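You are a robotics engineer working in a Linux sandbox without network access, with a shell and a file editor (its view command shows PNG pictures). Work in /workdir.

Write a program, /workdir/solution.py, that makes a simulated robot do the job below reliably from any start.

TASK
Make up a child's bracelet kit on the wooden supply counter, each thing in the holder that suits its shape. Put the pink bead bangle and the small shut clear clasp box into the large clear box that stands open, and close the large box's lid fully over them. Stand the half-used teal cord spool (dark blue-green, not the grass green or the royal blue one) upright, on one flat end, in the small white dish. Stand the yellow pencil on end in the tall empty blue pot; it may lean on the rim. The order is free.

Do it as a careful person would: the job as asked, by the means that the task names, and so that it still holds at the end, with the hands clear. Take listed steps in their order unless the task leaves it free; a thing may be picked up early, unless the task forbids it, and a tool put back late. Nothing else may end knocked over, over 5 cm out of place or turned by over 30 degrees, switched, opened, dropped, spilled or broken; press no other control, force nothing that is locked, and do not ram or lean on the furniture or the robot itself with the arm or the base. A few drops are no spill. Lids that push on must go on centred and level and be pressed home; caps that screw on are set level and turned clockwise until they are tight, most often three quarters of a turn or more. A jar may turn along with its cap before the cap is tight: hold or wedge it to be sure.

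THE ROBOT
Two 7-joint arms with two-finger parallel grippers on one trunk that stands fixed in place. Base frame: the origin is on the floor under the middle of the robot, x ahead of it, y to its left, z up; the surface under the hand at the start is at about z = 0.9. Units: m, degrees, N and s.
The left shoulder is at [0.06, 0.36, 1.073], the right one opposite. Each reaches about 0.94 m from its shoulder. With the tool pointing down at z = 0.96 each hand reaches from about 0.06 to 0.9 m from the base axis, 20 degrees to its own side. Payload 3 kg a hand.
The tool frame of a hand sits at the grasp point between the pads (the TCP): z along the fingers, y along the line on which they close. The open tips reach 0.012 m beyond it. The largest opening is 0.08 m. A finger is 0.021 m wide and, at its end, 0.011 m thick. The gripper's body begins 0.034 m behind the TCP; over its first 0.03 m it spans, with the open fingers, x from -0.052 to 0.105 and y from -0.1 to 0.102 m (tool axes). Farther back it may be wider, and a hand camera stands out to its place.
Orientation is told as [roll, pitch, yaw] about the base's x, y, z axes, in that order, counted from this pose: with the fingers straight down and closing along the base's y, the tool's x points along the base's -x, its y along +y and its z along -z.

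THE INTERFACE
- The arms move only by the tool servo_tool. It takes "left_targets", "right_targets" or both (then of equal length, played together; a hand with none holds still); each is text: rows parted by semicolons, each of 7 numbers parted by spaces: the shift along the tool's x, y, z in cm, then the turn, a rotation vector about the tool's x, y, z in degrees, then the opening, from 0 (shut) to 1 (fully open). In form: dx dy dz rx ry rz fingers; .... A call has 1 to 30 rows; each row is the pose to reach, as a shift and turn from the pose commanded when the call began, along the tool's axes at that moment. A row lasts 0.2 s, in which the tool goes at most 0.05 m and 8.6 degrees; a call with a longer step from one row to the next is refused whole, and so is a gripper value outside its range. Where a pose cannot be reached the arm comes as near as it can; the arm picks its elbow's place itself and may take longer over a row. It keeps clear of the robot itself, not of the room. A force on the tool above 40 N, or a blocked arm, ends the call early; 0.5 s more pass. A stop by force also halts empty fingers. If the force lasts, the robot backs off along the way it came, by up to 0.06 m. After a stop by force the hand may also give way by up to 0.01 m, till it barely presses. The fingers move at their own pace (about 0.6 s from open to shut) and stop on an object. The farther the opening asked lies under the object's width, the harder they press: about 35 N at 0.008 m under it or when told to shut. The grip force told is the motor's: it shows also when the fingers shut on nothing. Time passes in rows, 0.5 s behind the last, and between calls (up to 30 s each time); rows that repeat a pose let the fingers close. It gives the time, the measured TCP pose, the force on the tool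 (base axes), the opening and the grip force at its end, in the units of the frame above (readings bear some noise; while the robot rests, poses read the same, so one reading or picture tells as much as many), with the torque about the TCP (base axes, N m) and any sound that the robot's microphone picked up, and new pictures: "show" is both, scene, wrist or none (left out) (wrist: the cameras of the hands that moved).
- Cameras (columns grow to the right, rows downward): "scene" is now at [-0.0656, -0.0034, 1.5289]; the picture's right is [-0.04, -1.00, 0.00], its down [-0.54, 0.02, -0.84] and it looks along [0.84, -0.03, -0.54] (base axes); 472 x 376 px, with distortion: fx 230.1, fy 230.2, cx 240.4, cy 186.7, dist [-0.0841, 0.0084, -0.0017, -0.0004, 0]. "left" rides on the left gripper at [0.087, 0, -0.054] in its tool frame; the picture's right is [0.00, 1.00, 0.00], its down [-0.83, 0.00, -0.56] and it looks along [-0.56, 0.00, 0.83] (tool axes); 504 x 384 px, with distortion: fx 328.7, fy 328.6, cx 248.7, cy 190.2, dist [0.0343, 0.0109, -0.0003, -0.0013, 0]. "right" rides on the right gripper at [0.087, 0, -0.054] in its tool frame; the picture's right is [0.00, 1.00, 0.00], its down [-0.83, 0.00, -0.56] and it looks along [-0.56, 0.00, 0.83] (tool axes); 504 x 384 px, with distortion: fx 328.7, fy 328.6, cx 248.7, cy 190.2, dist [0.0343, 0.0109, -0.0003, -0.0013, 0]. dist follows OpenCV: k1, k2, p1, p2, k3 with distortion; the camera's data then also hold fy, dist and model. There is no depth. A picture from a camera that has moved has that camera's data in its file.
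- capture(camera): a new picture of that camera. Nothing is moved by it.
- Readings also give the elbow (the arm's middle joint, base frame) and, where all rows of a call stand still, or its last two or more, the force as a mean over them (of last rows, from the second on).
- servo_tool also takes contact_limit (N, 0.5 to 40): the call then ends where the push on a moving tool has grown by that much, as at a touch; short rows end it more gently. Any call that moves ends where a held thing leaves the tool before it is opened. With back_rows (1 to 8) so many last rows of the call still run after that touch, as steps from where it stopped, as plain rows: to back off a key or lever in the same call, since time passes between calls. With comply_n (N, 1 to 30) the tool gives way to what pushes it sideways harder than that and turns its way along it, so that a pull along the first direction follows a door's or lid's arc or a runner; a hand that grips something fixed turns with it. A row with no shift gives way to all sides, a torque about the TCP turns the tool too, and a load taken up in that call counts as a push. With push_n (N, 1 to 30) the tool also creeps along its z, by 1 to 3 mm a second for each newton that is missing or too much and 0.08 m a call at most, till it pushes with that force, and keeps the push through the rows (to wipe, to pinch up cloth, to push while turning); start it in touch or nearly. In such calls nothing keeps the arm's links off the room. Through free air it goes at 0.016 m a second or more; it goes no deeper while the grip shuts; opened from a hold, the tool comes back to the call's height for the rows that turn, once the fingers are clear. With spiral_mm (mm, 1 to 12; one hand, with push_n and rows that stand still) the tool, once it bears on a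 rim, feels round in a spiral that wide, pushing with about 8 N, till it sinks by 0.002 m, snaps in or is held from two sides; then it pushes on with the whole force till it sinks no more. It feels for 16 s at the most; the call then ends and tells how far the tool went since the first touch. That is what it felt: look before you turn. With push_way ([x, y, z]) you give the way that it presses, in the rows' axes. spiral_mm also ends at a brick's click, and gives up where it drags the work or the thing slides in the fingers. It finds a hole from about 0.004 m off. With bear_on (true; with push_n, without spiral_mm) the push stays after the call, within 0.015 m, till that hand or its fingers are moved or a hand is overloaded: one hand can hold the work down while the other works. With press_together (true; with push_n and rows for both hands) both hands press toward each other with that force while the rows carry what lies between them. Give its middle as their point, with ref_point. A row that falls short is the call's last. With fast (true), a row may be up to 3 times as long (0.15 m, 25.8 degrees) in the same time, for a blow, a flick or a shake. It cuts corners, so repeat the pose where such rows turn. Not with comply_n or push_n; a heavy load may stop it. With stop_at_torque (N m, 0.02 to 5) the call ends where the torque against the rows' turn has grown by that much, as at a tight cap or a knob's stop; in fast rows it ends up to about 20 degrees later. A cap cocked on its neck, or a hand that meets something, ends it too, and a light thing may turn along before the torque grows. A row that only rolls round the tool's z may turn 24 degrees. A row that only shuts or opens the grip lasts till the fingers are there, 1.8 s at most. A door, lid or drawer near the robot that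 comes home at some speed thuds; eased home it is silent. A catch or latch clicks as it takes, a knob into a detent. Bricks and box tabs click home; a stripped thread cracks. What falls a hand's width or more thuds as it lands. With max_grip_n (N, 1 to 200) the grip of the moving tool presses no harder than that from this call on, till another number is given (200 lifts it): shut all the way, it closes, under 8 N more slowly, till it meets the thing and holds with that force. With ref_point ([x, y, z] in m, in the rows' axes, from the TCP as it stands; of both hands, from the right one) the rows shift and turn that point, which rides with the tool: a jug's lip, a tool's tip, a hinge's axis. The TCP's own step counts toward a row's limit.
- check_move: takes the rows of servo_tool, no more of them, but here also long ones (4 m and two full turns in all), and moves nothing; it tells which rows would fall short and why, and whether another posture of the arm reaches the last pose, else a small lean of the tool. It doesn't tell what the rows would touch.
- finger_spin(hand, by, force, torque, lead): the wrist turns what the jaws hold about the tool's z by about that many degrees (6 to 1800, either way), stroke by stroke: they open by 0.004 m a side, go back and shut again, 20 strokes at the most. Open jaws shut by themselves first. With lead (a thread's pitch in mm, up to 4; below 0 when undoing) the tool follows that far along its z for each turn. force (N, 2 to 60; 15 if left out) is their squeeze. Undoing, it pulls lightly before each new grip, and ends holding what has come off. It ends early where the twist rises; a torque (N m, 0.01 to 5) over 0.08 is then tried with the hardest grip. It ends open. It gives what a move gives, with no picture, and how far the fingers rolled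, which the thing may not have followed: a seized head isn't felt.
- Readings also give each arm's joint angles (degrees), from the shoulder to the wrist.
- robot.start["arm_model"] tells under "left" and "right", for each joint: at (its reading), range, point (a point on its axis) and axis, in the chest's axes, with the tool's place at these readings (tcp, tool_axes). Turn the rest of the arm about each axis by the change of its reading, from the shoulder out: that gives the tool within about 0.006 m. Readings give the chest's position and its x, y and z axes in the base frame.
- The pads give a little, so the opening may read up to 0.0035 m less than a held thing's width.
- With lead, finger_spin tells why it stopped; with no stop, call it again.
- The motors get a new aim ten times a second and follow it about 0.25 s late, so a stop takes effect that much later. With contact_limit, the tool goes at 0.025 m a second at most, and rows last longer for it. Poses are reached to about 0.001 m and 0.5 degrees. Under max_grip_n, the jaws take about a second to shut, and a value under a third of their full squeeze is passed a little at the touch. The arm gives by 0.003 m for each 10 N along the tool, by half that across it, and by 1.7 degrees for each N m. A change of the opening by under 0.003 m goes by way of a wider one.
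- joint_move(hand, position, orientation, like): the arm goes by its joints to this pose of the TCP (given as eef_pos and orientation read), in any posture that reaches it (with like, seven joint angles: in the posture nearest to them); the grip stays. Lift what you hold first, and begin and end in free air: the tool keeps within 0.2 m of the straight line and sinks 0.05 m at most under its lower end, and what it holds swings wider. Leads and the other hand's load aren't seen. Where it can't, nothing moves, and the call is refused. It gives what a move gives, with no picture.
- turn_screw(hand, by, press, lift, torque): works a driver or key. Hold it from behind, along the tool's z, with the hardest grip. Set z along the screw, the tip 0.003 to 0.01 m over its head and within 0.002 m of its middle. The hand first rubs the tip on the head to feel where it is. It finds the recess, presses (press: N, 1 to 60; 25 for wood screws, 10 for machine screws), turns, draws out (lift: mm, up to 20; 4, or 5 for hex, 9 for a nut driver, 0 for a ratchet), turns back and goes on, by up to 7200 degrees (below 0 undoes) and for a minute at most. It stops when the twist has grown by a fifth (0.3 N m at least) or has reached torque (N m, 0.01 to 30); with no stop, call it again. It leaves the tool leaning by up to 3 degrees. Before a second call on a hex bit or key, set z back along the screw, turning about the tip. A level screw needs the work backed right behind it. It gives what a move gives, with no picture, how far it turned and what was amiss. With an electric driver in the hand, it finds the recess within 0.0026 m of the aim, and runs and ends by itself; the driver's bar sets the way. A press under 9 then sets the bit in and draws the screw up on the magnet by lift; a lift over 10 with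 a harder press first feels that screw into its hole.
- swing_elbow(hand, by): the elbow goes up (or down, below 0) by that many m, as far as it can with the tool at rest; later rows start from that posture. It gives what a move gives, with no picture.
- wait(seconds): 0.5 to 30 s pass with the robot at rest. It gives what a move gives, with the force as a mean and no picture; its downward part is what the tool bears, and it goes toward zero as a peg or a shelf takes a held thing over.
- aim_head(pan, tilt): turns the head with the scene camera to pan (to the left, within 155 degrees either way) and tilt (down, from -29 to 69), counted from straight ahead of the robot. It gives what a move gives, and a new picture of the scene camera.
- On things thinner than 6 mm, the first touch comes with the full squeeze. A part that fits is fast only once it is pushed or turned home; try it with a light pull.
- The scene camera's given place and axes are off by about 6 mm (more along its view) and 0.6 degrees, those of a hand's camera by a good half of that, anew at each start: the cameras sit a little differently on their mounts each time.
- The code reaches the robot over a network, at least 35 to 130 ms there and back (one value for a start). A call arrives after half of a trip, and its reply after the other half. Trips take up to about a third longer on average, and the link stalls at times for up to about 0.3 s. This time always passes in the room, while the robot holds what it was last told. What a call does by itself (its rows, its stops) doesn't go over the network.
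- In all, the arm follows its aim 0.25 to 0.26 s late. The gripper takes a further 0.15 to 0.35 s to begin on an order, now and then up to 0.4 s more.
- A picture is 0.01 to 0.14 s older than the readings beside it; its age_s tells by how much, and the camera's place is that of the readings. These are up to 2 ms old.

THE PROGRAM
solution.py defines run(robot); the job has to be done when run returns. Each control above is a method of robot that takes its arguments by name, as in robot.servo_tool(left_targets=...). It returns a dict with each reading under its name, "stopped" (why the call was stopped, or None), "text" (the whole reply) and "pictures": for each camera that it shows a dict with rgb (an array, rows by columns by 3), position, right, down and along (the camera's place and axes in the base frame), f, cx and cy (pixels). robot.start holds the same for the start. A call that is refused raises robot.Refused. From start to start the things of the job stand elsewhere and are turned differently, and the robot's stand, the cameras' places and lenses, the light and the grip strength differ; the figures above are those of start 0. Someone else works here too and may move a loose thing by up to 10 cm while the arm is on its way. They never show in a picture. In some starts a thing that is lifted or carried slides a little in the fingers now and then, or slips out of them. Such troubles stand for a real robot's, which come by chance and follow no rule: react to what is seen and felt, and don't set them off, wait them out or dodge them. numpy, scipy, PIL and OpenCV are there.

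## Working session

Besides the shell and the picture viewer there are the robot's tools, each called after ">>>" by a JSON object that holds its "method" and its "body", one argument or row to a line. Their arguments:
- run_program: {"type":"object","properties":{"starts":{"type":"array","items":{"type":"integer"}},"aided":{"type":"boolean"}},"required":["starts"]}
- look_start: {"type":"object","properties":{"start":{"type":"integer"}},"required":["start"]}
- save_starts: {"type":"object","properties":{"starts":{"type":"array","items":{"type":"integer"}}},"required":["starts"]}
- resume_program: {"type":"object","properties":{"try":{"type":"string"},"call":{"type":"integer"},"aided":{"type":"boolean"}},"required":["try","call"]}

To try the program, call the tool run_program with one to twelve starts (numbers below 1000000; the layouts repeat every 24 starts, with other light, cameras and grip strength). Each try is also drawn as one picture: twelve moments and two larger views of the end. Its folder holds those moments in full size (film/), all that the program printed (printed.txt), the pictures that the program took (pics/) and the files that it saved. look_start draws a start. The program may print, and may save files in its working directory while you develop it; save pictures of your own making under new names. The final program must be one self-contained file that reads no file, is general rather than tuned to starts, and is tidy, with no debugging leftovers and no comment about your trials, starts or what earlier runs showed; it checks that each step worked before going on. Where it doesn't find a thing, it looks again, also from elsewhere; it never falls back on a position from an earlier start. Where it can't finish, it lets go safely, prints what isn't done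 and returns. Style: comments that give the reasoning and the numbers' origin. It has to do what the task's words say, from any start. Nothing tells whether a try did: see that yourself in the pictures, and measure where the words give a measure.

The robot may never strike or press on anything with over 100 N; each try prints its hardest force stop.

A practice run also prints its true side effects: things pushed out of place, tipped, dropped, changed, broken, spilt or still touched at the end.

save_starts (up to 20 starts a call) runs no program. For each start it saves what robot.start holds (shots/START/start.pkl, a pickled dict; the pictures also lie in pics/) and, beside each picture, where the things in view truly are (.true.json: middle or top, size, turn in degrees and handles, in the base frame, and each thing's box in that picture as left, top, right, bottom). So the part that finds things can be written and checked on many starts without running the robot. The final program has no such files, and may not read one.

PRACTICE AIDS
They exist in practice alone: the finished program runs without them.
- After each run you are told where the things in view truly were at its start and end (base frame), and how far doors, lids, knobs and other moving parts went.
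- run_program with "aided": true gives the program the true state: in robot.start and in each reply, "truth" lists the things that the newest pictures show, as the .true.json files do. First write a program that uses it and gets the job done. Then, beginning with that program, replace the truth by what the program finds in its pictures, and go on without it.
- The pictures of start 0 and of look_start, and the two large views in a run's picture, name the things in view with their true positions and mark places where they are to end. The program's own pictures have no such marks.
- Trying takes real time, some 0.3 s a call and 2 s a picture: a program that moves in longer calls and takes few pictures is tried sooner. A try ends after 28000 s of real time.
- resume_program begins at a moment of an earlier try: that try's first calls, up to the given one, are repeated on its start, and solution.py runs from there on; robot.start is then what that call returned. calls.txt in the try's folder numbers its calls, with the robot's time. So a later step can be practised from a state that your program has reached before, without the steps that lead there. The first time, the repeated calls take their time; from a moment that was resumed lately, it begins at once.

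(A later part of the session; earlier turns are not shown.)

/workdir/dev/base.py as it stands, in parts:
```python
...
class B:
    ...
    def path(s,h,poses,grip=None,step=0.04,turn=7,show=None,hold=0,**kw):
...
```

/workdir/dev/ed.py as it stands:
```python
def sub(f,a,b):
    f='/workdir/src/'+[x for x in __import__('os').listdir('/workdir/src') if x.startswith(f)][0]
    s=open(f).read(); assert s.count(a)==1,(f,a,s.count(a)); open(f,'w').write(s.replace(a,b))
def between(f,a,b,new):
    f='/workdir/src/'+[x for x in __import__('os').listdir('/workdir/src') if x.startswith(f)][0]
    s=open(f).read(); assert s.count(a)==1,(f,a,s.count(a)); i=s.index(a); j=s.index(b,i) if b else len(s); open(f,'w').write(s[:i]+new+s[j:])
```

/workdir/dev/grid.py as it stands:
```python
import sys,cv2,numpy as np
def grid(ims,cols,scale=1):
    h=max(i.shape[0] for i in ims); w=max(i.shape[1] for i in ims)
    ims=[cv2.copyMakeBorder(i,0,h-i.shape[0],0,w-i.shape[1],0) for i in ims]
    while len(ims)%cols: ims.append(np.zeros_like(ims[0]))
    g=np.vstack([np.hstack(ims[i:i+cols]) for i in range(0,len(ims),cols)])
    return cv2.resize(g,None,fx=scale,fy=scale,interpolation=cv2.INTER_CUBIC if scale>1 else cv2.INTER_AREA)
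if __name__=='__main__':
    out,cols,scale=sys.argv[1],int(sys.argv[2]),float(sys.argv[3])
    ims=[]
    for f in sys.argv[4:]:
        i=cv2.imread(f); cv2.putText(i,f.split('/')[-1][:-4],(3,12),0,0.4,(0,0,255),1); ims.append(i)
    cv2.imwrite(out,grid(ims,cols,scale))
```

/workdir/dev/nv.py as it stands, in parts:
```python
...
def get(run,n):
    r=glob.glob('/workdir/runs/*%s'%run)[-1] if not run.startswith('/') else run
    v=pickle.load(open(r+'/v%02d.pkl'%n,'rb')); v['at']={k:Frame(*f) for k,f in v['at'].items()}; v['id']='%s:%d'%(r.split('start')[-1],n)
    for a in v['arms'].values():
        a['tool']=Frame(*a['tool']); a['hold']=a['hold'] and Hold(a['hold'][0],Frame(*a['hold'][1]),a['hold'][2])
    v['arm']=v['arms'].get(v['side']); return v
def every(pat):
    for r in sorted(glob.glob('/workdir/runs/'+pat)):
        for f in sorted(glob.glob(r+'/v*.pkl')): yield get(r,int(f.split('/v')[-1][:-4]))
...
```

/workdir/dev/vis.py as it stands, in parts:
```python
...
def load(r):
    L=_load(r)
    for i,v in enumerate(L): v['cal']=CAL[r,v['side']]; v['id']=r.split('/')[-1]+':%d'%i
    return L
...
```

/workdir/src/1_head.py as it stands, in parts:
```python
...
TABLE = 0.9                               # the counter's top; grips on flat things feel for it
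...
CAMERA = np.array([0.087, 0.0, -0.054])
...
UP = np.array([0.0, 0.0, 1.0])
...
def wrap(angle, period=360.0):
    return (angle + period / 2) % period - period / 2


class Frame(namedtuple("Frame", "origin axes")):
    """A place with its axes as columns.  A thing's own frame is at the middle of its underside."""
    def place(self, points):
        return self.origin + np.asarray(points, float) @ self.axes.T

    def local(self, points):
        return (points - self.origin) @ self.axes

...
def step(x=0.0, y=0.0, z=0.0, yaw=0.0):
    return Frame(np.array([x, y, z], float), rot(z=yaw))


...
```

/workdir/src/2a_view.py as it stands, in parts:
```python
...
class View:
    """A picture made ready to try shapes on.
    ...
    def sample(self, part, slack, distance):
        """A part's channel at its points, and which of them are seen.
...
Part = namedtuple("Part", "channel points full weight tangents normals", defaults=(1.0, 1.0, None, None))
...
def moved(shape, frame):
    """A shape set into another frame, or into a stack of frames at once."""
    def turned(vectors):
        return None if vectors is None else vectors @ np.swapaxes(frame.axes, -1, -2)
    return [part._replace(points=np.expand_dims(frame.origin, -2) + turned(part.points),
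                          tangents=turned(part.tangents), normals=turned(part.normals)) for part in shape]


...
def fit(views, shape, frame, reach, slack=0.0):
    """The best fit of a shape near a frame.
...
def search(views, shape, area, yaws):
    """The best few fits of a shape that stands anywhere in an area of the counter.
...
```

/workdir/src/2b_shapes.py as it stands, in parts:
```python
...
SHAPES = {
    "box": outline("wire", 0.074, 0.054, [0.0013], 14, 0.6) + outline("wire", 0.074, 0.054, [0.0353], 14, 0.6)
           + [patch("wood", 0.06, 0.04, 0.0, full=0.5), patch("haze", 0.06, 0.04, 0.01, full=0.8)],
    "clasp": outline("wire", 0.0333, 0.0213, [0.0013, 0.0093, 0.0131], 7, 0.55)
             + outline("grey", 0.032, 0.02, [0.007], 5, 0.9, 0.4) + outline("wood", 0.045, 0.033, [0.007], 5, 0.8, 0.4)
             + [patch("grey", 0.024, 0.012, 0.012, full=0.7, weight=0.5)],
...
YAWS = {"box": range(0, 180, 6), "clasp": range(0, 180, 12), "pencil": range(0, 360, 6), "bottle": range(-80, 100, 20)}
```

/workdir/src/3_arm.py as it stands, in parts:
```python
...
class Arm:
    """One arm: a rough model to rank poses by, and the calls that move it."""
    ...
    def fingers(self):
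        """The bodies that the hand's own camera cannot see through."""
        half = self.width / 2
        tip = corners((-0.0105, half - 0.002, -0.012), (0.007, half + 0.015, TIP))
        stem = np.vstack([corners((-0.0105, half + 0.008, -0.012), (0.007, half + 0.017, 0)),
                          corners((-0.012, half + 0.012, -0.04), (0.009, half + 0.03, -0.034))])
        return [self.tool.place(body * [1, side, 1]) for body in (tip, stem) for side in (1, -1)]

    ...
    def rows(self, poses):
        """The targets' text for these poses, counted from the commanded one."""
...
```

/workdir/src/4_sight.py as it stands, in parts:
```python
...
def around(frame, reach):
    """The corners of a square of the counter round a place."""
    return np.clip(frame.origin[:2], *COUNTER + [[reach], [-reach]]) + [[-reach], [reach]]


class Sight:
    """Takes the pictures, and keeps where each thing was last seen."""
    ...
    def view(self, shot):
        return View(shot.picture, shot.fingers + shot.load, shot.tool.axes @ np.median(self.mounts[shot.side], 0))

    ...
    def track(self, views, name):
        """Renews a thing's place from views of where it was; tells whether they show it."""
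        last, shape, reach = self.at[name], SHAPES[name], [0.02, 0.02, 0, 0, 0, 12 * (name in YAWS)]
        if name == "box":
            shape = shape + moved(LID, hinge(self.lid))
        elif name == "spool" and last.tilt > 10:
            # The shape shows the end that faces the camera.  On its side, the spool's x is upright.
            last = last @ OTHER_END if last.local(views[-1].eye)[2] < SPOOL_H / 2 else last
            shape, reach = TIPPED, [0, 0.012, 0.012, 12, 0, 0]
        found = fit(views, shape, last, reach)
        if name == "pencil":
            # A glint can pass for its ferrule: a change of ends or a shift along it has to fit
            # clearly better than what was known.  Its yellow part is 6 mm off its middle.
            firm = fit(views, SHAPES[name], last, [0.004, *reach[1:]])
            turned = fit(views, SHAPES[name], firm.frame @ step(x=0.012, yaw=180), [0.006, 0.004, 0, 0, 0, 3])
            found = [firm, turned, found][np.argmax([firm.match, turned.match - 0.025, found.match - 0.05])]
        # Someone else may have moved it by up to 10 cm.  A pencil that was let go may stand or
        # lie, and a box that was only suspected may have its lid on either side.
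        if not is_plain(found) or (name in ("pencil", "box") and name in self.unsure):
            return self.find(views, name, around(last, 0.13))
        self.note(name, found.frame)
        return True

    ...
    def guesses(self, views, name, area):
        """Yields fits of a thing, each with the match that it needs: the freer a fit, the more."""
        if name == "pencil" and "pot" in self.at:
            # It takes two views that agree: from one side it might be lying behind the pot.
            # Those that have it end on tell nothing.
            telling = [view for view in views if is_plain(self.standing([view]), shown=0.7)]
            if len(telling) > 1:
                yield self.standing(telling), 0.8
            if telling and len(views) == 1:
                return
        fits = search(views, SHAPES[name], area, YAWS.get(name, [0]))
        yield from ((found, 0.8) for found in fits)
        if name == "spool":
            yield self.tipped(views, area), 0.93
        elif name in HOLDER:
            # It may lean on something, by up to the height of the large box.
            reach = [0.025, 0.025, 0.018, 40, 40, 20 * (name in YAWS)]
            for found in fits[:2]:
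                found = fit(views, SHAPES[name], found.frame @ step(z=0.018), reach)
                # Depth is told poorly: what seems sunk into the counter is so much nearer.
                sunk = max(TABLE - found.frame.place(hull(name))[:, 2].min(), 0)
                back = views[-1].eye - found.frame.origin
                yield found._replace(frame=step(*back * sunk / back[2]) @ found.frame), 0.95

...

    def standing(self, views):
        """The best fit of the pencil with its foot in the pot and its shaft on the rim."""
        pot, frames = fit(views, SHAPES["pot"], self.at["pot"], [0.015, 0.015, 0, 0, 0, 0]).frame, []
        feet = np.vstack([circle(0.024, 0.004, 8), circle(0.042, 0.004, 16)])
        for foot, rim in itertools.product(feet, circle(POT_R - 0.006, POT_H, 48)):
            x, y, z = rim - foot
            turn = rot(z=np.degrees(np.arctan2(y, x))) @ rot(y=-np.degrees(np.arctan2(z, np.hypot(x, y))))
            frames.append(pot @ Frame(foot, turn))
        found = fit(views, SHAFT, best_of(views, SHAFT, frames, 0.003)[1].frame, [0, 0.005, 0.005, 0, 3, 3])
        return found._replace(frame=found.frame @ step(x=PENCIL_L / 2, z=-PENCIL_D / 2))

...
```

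View /workdir/runs/040_start1209/film.png

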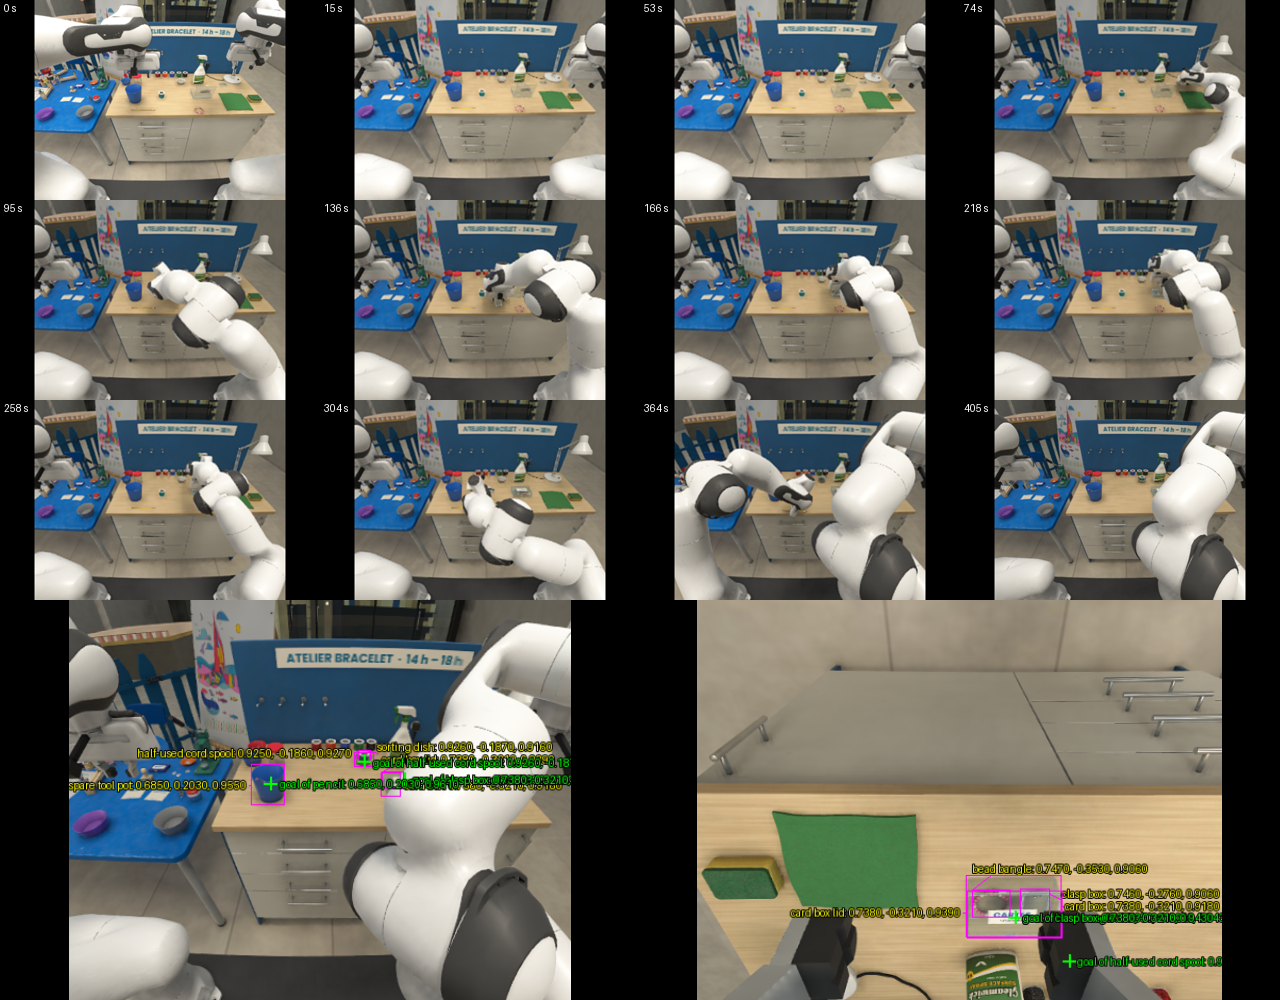

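View /workdir/runs/040_start1201/film.png

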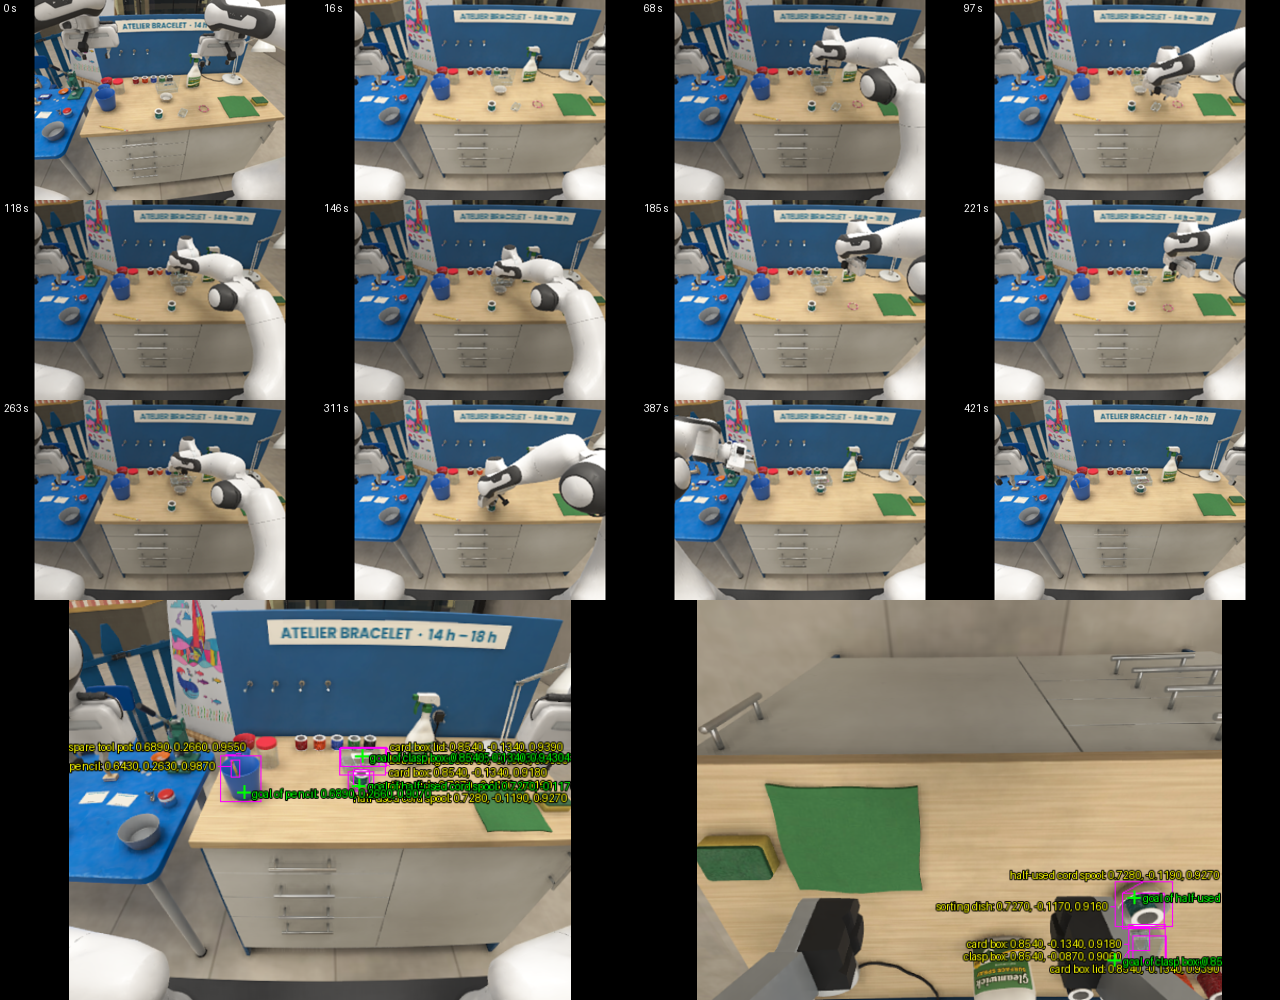

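```bash
cd /workdir; tail -26 runs/040_start1209/calls.txt | tr '\n' ';'; ls runs/040_start1209/pics | tail -12 | tr '\n' ' '; cat > solution.py <<'E'
import numpy as np
def run(robot):
    print(robot.start['text'][:900])
    r=robot.capture(camera='scene'); r2=robot.capture(camera='left')
    for t in r['truth']+r2['truth']:
        if t['name'] in('pencil','spare tool pot'): print({k:v for k,v in t.items() if k!='box'})
E
```

```text
146 355.2 s servo_tool;147 359.3 s servo_tool;148 360.0 s servo_tool;149 363.8 s servo_tool;150 365.1 s servo_tool;151 365.8 s check_move;152 369.0 s servo_tool;153 372.0 s servo_tool;154 372.0 s capture;155 372.9 s check_move;156 373.9 s servo_tool;157 380.2 s servo_tool;158 386.6 s servo_tool;159 386.6 s capture;160 387.7 s servo_tool;161 389.5 s servo_tool;162 391.2 s servo_tool;163 391.4 s check_move;164 392.3 s servo_tool;165 392.5 s check_move;166 395.2 s servo_tool;167 395.3 s capture;168 396.1 s check_move;169 398.6 s servo_tool;170 398.7 s capture;171 405.1 s servo_tool;170_left.json 170_left.png 172_left.json 172_left.png 182_scene.json 182_scene.png 187_scene.json 187_scene.png 195_left.json 195_left.png 198_left.json 198_left.png 
```

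>>> {"method": "resume_program", "body": {
  "try": "040_start1209",
  "call": 160,
  "aided": true
}}

```text
start 1209: the program ran to its end; ended at 385 s after 2 calls; force stops 0; side effects: pencil is still touched; picture: runs/041_start1209/film.png
truly, at the start (base frame, m): bead bangle middle [0.558, -0.269, 0.904], turned 37.0 degrees; card box middle [0.738, -0.321, 0.918], turned 92.0 degrees; clasp box middle [0.893, -0.575, 0.904], turned -81.0 degrees; card box lid middle [0.67, -0.324, 0.991], turned to 100.1 degrees (shut 0.0, open 170.0); half-used cord spool middle [0.717, -0.002, 0.923], turned 66.0 degrees; sorting dish middle [0.927, -0.184, 0.916], turned 178.0 degrees; pencil middle [0.569, 0.13, 0.904], turned 89.0 degrees; spare tool pot middle [0.685, 0.203, 0.955], turned -72.0 degrees; microfibre cloth middle [0.657, -0.582, 0.903]; spray bottle trigger middle [0.914, -0.304, 1.125], turned to -0.0 degrees (shut 0.0, open 20.0)
truly, at the end (base frame, m): bead bangle middle [0.746, -0.353, 0.906], turned 19.0 degrees; card box middle [0.738, -0.321, 0.918], turned 92.0 degrees; clasp box middle [0.745, -0.276, 0.906], turned -179.0 degrees; card box lid middle [0.738, -0.321, 0.939], turned to -0.0 degrees (shut 0.0, open 170.0); half-used cord spool middle [0.925, -0.189, 0.927], turned 55.0 degrees; sorting dish middle [0.923, -0.193, 0.916], turned 177.0 degrees; pencil middle [0.629, 0.202, 1.053], turned 0.0 degrees; spare tool pot middle [0.685, 0.203, 0.955], turned -72.0 degrees; bead jar lid middle [0.9, 0.21, 0.994], turned -90.0 degrees; bead jar middle [0.9, 0.21, 0.949], turned -90.0 degrees; top supply unit drawer middle [0.747, 0.07, 0.779], slid to 0.0 (shut 0.0, open 0.475); bead tub middle [0.925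, 0.325, 0.92], turned -90.0 degrees; bead tub middle [1.03, 0.325, 0.92], turned -90.0 degrees; second supply unit drawer middle [0.747, 0.07, 0.635], slid to 0.0 (shut 0.0, open 0.475)
truly, parts that move: card box lid turns from 0 (shut) to 170 (open) degrees: 100.1 at the start, -0 to 100.2 on the way, -0 at the end; spray bottle trigger turns from 0 (shut) to 20 (open) degrees: -0 at the start, -0 to -0 on the way, -0 at the end; clasp box lid turns from 0 (shut) to 170 (open) degrees: -0 at the start, -0 to 0.2 on the way, -0 at the end; top supply unit drawer slides from 0 (shut) to 475 (open) mm: 0 at the start, 0 to 0 on the way, 0 at the end; second supply unit drawer slides from 0 (shut) to 475 (open) mm: 0 at the start, 0 to 0 on the way, 0 at the end
t: 384.7
left_eef_pos: [0.6306, 0.2144, 1.0321]
left_orientation: [26.2, -65.7, -104.0]
left_ft_force: [0.6, -0.5, 0.1]
left_moment: [0.0, -0.06, 0.01]
left_grip_width: 0.0054
left_grasp_force: 27.2
left_joint angles: [18.1, 9.6, -19.4, 125.4, 85.3, 67.9, -141.9]
left_elbow: [0.1949, 0.3441, 1.3701]
right_eef_pos: [0.3399, -0.4197, 1.2505]
right_orientation: [0.2, -0.3, 0.0]
right_ft_force: [0.2, -0.6, -0.6]
right_moment: [0.01, 0.02, 0.02]
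right_grip_width: 0.0556
right_grasp_force: 0.1
right_joint angles: [-77.7, -65.0, 31.4, 130.8, 30.2, 108.0, -53.0]
right_elbow: [0.0477, -0.0996, 1.27]
left joints allow a turn about the tool's z of: [60.0, -260.0]
chest position: [-0.0, -0.0001, 1.0732]
chest axes: [[1.0, 0.0, 0.0], [0.0, 1.0, 0.0], [0.0, 0.0, 1.0]]
head pan, tilt: [-0.1, 40.0]
{'name': 'pencil', 'centre': [0.629, 0.202, 1.053], 'size': [0.172, 0.008, 0.008], 'yaw': 0.0, 'tilt': 88, 'foot_top_z': [0.968, 1.138]}
{'name': 'spare tool pot', 'centre': [0.685, 0.203, 0.955], 'size': [0.12, 0.117, 0.109], 'yaw': -72.0, 'tilt': 0, 'foot_top_z': [0.9, 1.009]}
{'name': 'pencil', 'centre': [0.629, 0.202, 1.053], 'size': [0.172, 0.008, 0.008], 'yaw': 0.0, 'tilt': 88, 'foot_top_z': [0.968, 1.139]}
{'name': 'spare tool pot', 'centre': [0.685, 0.203, 0.955], 'size': [0.12, 0.117, 0.109], 'yaw': -72.0, 'tilt': 0, 'foot_top_z': [0.9, 1.009]}
```

```bash
cd /workdir; cp old/clean_040.py solution.py; python3 - <<'E'
import cv2,numpy as np
P='runs/040_start1209/pics/'
ims=[]
for n in('182_scene','187_scene'):
    im=cv2.imread(P+n+'.png'); ims.append(cv2.resize(im[70:190,100:257],(504,384),interpolation=cv2.INTER_CUBIC))
row1=np.hstack(ims+[cv2.imread(P+'172_left.png')])
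import glob
im=cv2.imread(sorted(glob.glob('runs/041_start1209/pics/*scene.png'))[-1]); 
row2=np.hstack([cv2.imread(P+'195_left.png'),cv2.imread(P+'198_left.png'),cv2.resize(im[70:190,100:257],(504,384),interpolation=cv2.INTER_CUBIC)])
cv2.imwrite('dev/g.png',np.vstack([row1,row2]))
E
```

```text
(no output)
```

View /workdir/dev/g.png

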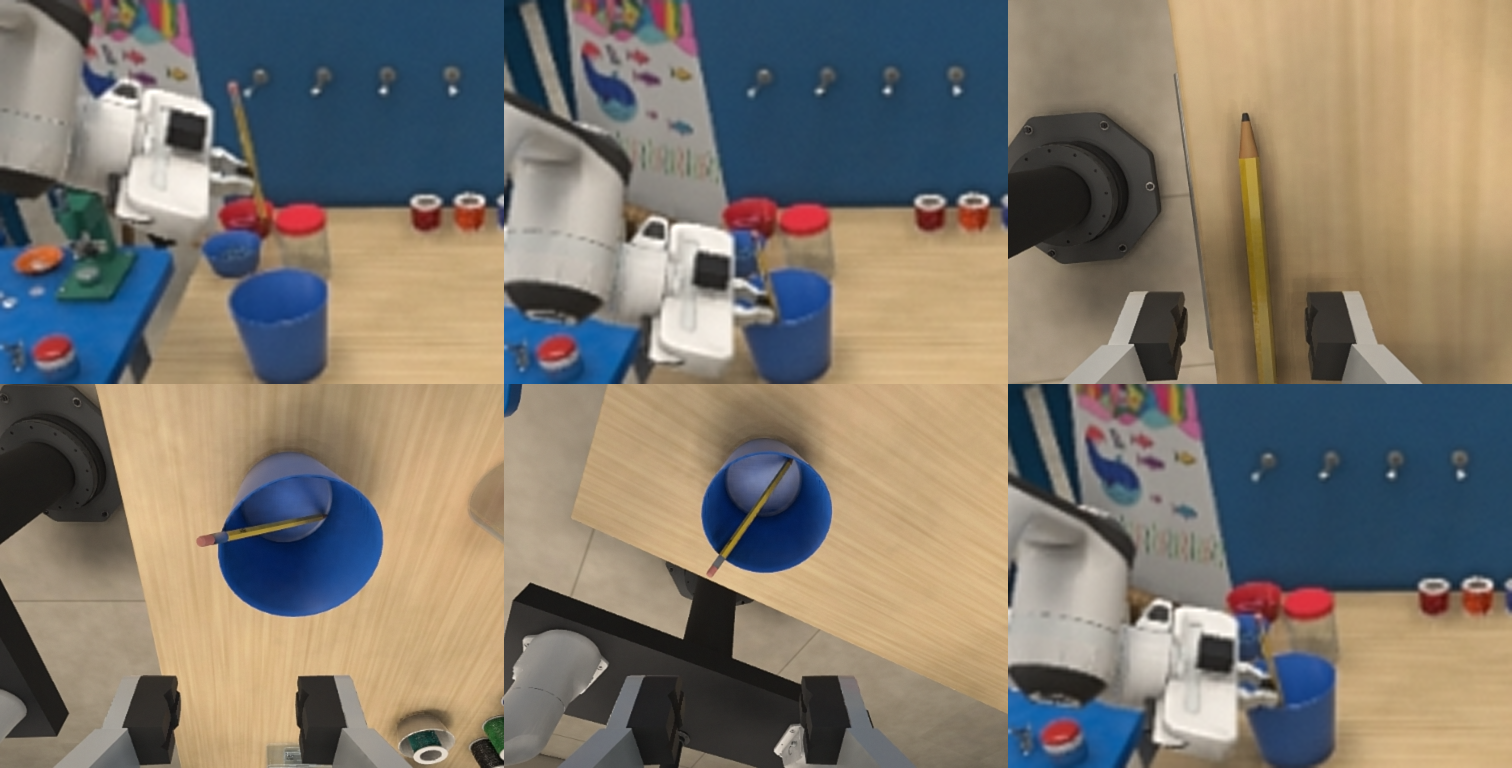

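```bash
cd /workdir; ls runs/040_start1209/pics | grep png | tail -9 | tr '\n' ' '; sed -n 132,148p runs/040_start1209/calls.txt | tr '\n' ';'; python3 - <<'E'
import cv2,numpy as np,glob,json
P='runs/040_start1209/pics/'
fs=sorted(glob.glob(P+'*left.png'))[-6:-2]
for f in fs: j=json.load(open(f[:-3]+'json')); print(f[-12:],{k:j[k] for k in('position','along') if k in j})
ims=[cv2.imread(f) for f in fs]
cv2.imwrite('dev/g.png',np.vstack([np.hstack(ims[:2]),np.hstack(ims[2:])]))
E
```

```text
158_right.png 164_left.png 166_left.png 170_left.png 172_left.png 182_scene.png 187_scene.png 195_left.png 198_left.png 132 327.4 s capture;133 335.4 s servo_tool;134 339.1 s servo_tool;135 339.2 s check_move;136 343.2 s servo_tool;137 343.3 s capture;138 345.1 s servo_tool;139 345.1 s capture;140 346.9 s servo_tool;141 351.1 s check_move;142 352.1 s servo_tool;143 352.1 s capture;144 353.9 s servo_tool;145 353.9 s capture;146 355.2 s servo_tool;147 359.3 s servo_tool;148 360.0 s servo_tool;164_left.png {'position': [0.5674, 0.0958, 1.0745], 'along': [-0.008, -0.176, -0.9844]}
166_left.png {'position': [0.568, 0.1125, 1.0271], 'along': [-0.0053, -0.1762, -0.9843]}
170_left.png {'position': [0.5433, 0.108, 1.0737], 'along': [-0.0149, -0.176, -0.9842]}
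172_left.png {'position': [0.5428, 0.1298, 1.0279], 'along': [-0.0151, -0.1761, -0.9843]}
```

View /workdir/dev/g.png

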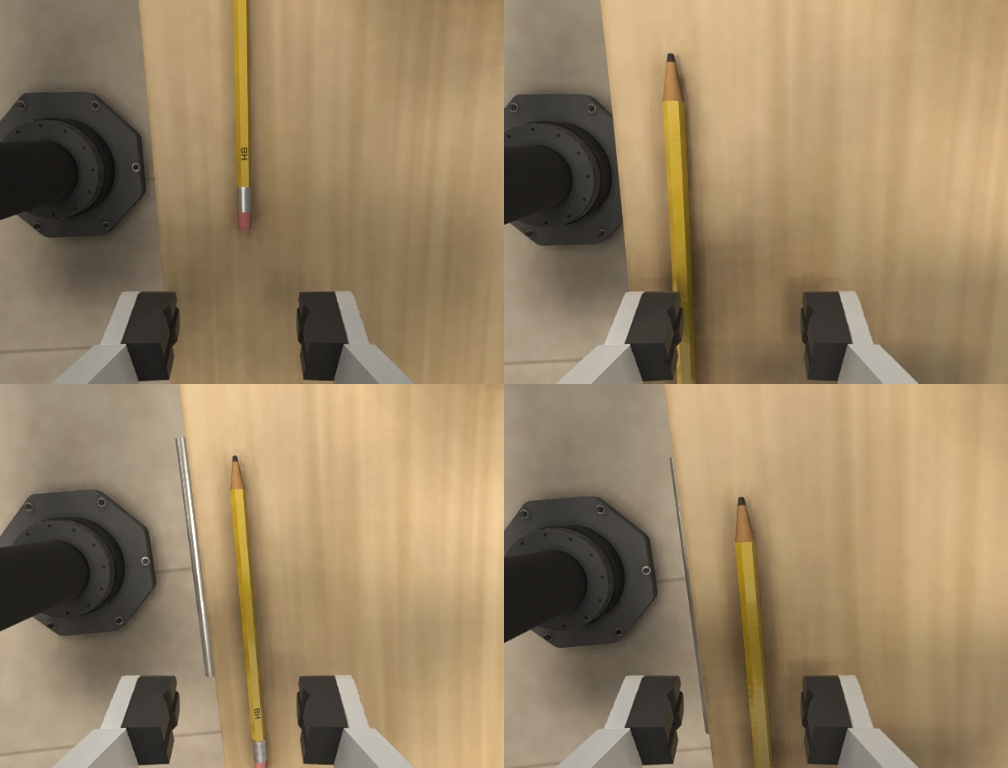

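```bash
cd /workdir; cat runs/040_start1209/pics/170_left.json | tr -d '\n ' | cut -c1-500; echo; cat > /tmp/q1.py <<'E'
import sys,json; sys.path.insert(0,'/workdir/dev')
from nv import *
class A: pass
def load(f,width=.036):
    j=json.load(open(f+'.json')); j['rgb']=cv2.imread(f+'.png')[...,::-1].copy(); j.setdefault('f',j.get('fx'))
    # tool from camera
    C=np.array([j['right'],j['down'],j['along']]).T; c=np.array([[0,1,0],[-.83,0,-.56],[-.56,0,.83]]).T; R=C@np.linalg.inv(c/np.linalg.norm(c,axis=0))
    a=A(); a.width=width; a.tool=Frame(np.array(j['position'])-R@CAMERA,R)
    return View(j,Arm.fingers(a))
if __name__=='__main__':
  for n in(164,166,170,172):
    V=load('/workdir/runs/040_start1209/pics/%d_left'%n)
    f=search([V],SHAPES['pencil'],around(step(.569,.13,TABLE),.13),YAWS['pencil'])[0]
    print(n,f.frame.origin,round(f.frame.yaw),np.array(f[1:]))
    for turn in(0,180):
        R=[fit([V],SHAPES['pencil'],f.frame@step(x=x,yaw=turn),[.005,.004,0,0,0,2]) for x in np.arange(-.1,.11,.02)]
        print('  ',turn,' '.join('%.2f(%.2f)'%r[1:] for r in R))
E
python3 /tmp/q1.py
```

```text
{"position":[0.5433,0.108,1.0737],"right":[0.9955,-0.0951,0.0019],"down":[-0.094,-0.9798,0.1766],"along":[-0.0149,-0.176,-0.9842],"f":328.7,"cx":248.7,"cy":190.2,"fy":328.6,"dist":[0.0343,0.0109,-0.0003,-0.0013,0],"model":"radial","age_s":0.03}

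164 [0.565 0.143 0.9  ] -93 [1.018 0.822]
   0 0.00(0.00) 0.95(0.66) 0.97(0.77) 0.98(0.79) 1.00(0.81) 1.02(0.82) 0.86(0.83) 0.81(0.90) 0.67(0.97) 0.59(0.97) 0.54(0.97)
   180 0.00(0.00) 0.00(0.00) 0.88(0.66) 0.88(0.73) 0.88(0.75) 1.03(0.76) 1.04(0.76) 0.69(0.77) 0.66(0.84) 0.58(0.96) 0.52(0.97)
166 [0.539 0.051 0.9  ] 89 [1.068 0.817]
   0 0.00(0.00) 0.89(0.52) 0.93(0.72) 0.92(0.77) 0.97(0.81) 1.07(0.82) 0.92(0.82) 0.97(0.66) 0.98(0.71) 0.80(0.76) 0.78(0.75)
   180 0.00(0.00) 0.94(0.43) 0.86(0.52) 0.88(0.71) 0.88(0.74) 0.88(0.75) 0.91(0.76) 0.77(0.76) 0.97(0.66) 0.98(0.71) 0.75(0.82)
170 [0.538 0.045 0.9  ] 89 [1.078 0.973]
   0 0.88(0.81) 0.90(0.81) 0.94(0.83) 0.94(0.83) 0.82(0.89) 1.08(0.97) 0.79(0.97) 0.68(0.90) 0.78(0.77) 0.76(0.77) 0.72(0.76)
   180 0.83(0.73) 0.84(0.75) 0.85(0.76) 0.86(0.77) 0.86(0.77) 0.84(0.90) 0.89(0.97) 0.65(0.97) 0.73(0.90) 0.85(0.83) 0.79(0.83)
172 [0.537 0.047 0.9  ] 88 [1.037 0.826]
   0 0.00(0.00) 0.83(0.71) 0.80(0.79) 0.88(0.81) 0.96(0.82) 1.04(0.83) 0.89(0.83) 0.78(0.89) 0.74(0.77) 0.74(0.77) 0.70(0.76)
   180 0.00(0.00) 0.78(0.61) 0.79(0.70) 0.83(0.74) 0.84(0.75) 0.85(0.76) 0.87(0.77) 0.64(0.83) 0.73(0.84) 0.83(0.83) 0.77(0.83)
```

```bash
cd /workdir; python3 - <<'E'
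import sys; sys.path.insert(0,'dev')
from ed import *
between('4','''        found = fit(views, shape, last, reach)
        if name == "pencil":''','''        # Someone else may have moved it''','''        found = self.lying(views, last) if name == "pencil" else fit(views, shape, last, reach)
''')
sub('4','''        yield from ((found, 0.8) for found in fits)
''','''        yield from ((self.lying(views, found.frame) if name == "pencil" else found, 0.8) for found in fits)
''')
sub('4','''    def standing(self, views):''','''    def lying(self, views, last):
        """The best fit of the pencil on or near the line of a frame.

        Its shaft looks the same all along, so its place lengthwise is told by where the yellow
        ends; that part is 134 mm long and 6 mm off its middle.  What is not in view counts
        neither way, and in doubt it has not moved.
        """
        shape, xs = SHAPES["pencil"], 0.002 * np.arange(-110, 111)
        frame = fit(views, shape, last, [0, 0.02, 0, 0, 0, 12]).frame
        shaft = Part("yellow", frame.place(np.outer(xs + 0.006, [1, 0, 0]) + 0.005 * UP))
        yellow, seen = sum(view.sample(shaft, 0.003, view.distance) for view in views)
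        frame = frame @ step(x=xs[np.argmax(np.convolve(yellow - 0.5 * seen, np.ones(67), "same") - 25 * np.abs(xs))])
        same, turned = (fit(views, shape, frame @ end, [0.003, 0.005, 0, 0, 0, 4]) for end in (step(), step(0.012, yaw=180)))
        # A glint can pass for its ferrule: a change of ends has to fit clearly better.
        return turned if turned.match > same.match + 0.025 else same

    def standing(self, views):''')
E
cat > /tmp/q2.py <<'E'
import sys; sys.path.insert(0,'/tmp')
from q1 import *
R=np.random.default_rng(0); S=Sight(None,[]); rows=[]
for v in every('0[123]*'):
    if v['side']=='scene' or 'pencil' not in v['now'] or 'pencil' not in v['at'] or v['arm']['hold']: continue
    t=v['T']['pencil']
    if t['tilt'] not in(0,180) and t['centre'][2]>.906 or t['centre'][2]>.906 or t['centre'][2]<.9: continue
    if np.linalg.norm(v['arm']['tool'].origin-t['centre'])>.2: continue
    V=view(v); T=step(*t['centre'][:2],TABLE,t['yaw'])
    if np.linalg.norm(v['at']['pencil'].origin-T.origin)>.02: continue
    for k in range(3):
        d=0 if k==0 else R.choice([-1,1])*R.uniform(.015,.1)
        last=v['at']['pencil'] if k==0 else T@step(d,R.uniform(-.012,.012),0,R.uniform(-5,5))
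        f=S.lying([V],last); e=T.local(f.frame.origin)
        rows.append((k,d,e[0],e[1],wrap(f.frame.yaw-T.yaw),f.match,f.shown,v['id'],T.local(last.origin)[0],v['arm']['tool'].origin[2]))
pickle.dump(rows,open('/tmp/q2.pkl','wb'))
for k in(0,1):
    r=[x for x in rows if (x[0]>0)==k]
    print(len(r),'along',np.percentile([abs(x[2])*1e3 for x in r],[50,90,99,100]),'lat',np.percentile([abs(x[3])*1e3 for x in r],[50,90,100]),'flipped',np.mean([abs(x[4])>90 for x in r]),'match',np.percentile([x[5] for x in r],[0,5,50]))
    if not k: print(' before',np.percentile([abs(x[8])*1e3 for x in r],[50,90,99,100]))
    for x in [x for x in r if abs(x[2])>.012][:14]: print('  d %.3f err %.3f %.3f %.0f  %.2f(%.2f) %s'%x[1:8],'z %.3f'%x[9])
E
time OMP_NUM_THREADS=1 python3 /tmp/q2.py
```

```text
Traceback (most recent call last):
  File "/tmp/q2.py", line 4, in <module>
    for v in every('0[123]*'):
             ~~~~~^^^^^^^^^^^
  File "/workdir/dev/nv.py", line 14, in every
    for f in sorted(glob.glob(r+'/v*.pkl')): yield get(r,int(f.split('/v')[-1][:-4]))
                                                   ~~~^^^^^^^^^^^^^^^^^^^^^^^^^^^^^^^
  File "/workdir/dev/nv.py", line 8, in get
    v=pickle.load(open(r+'/v%02d.pkl'%n,'rb')); v['at']={k:Frame(*f) for k,f in v['at'].items()}; v['id']='%s:%d'%(r.split('start')[-1],n)
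                                                                                ~^^^^^^
KeyError: 'at'

real	0m0.875s
user	0m0.798s
sys	0m0.077s
```

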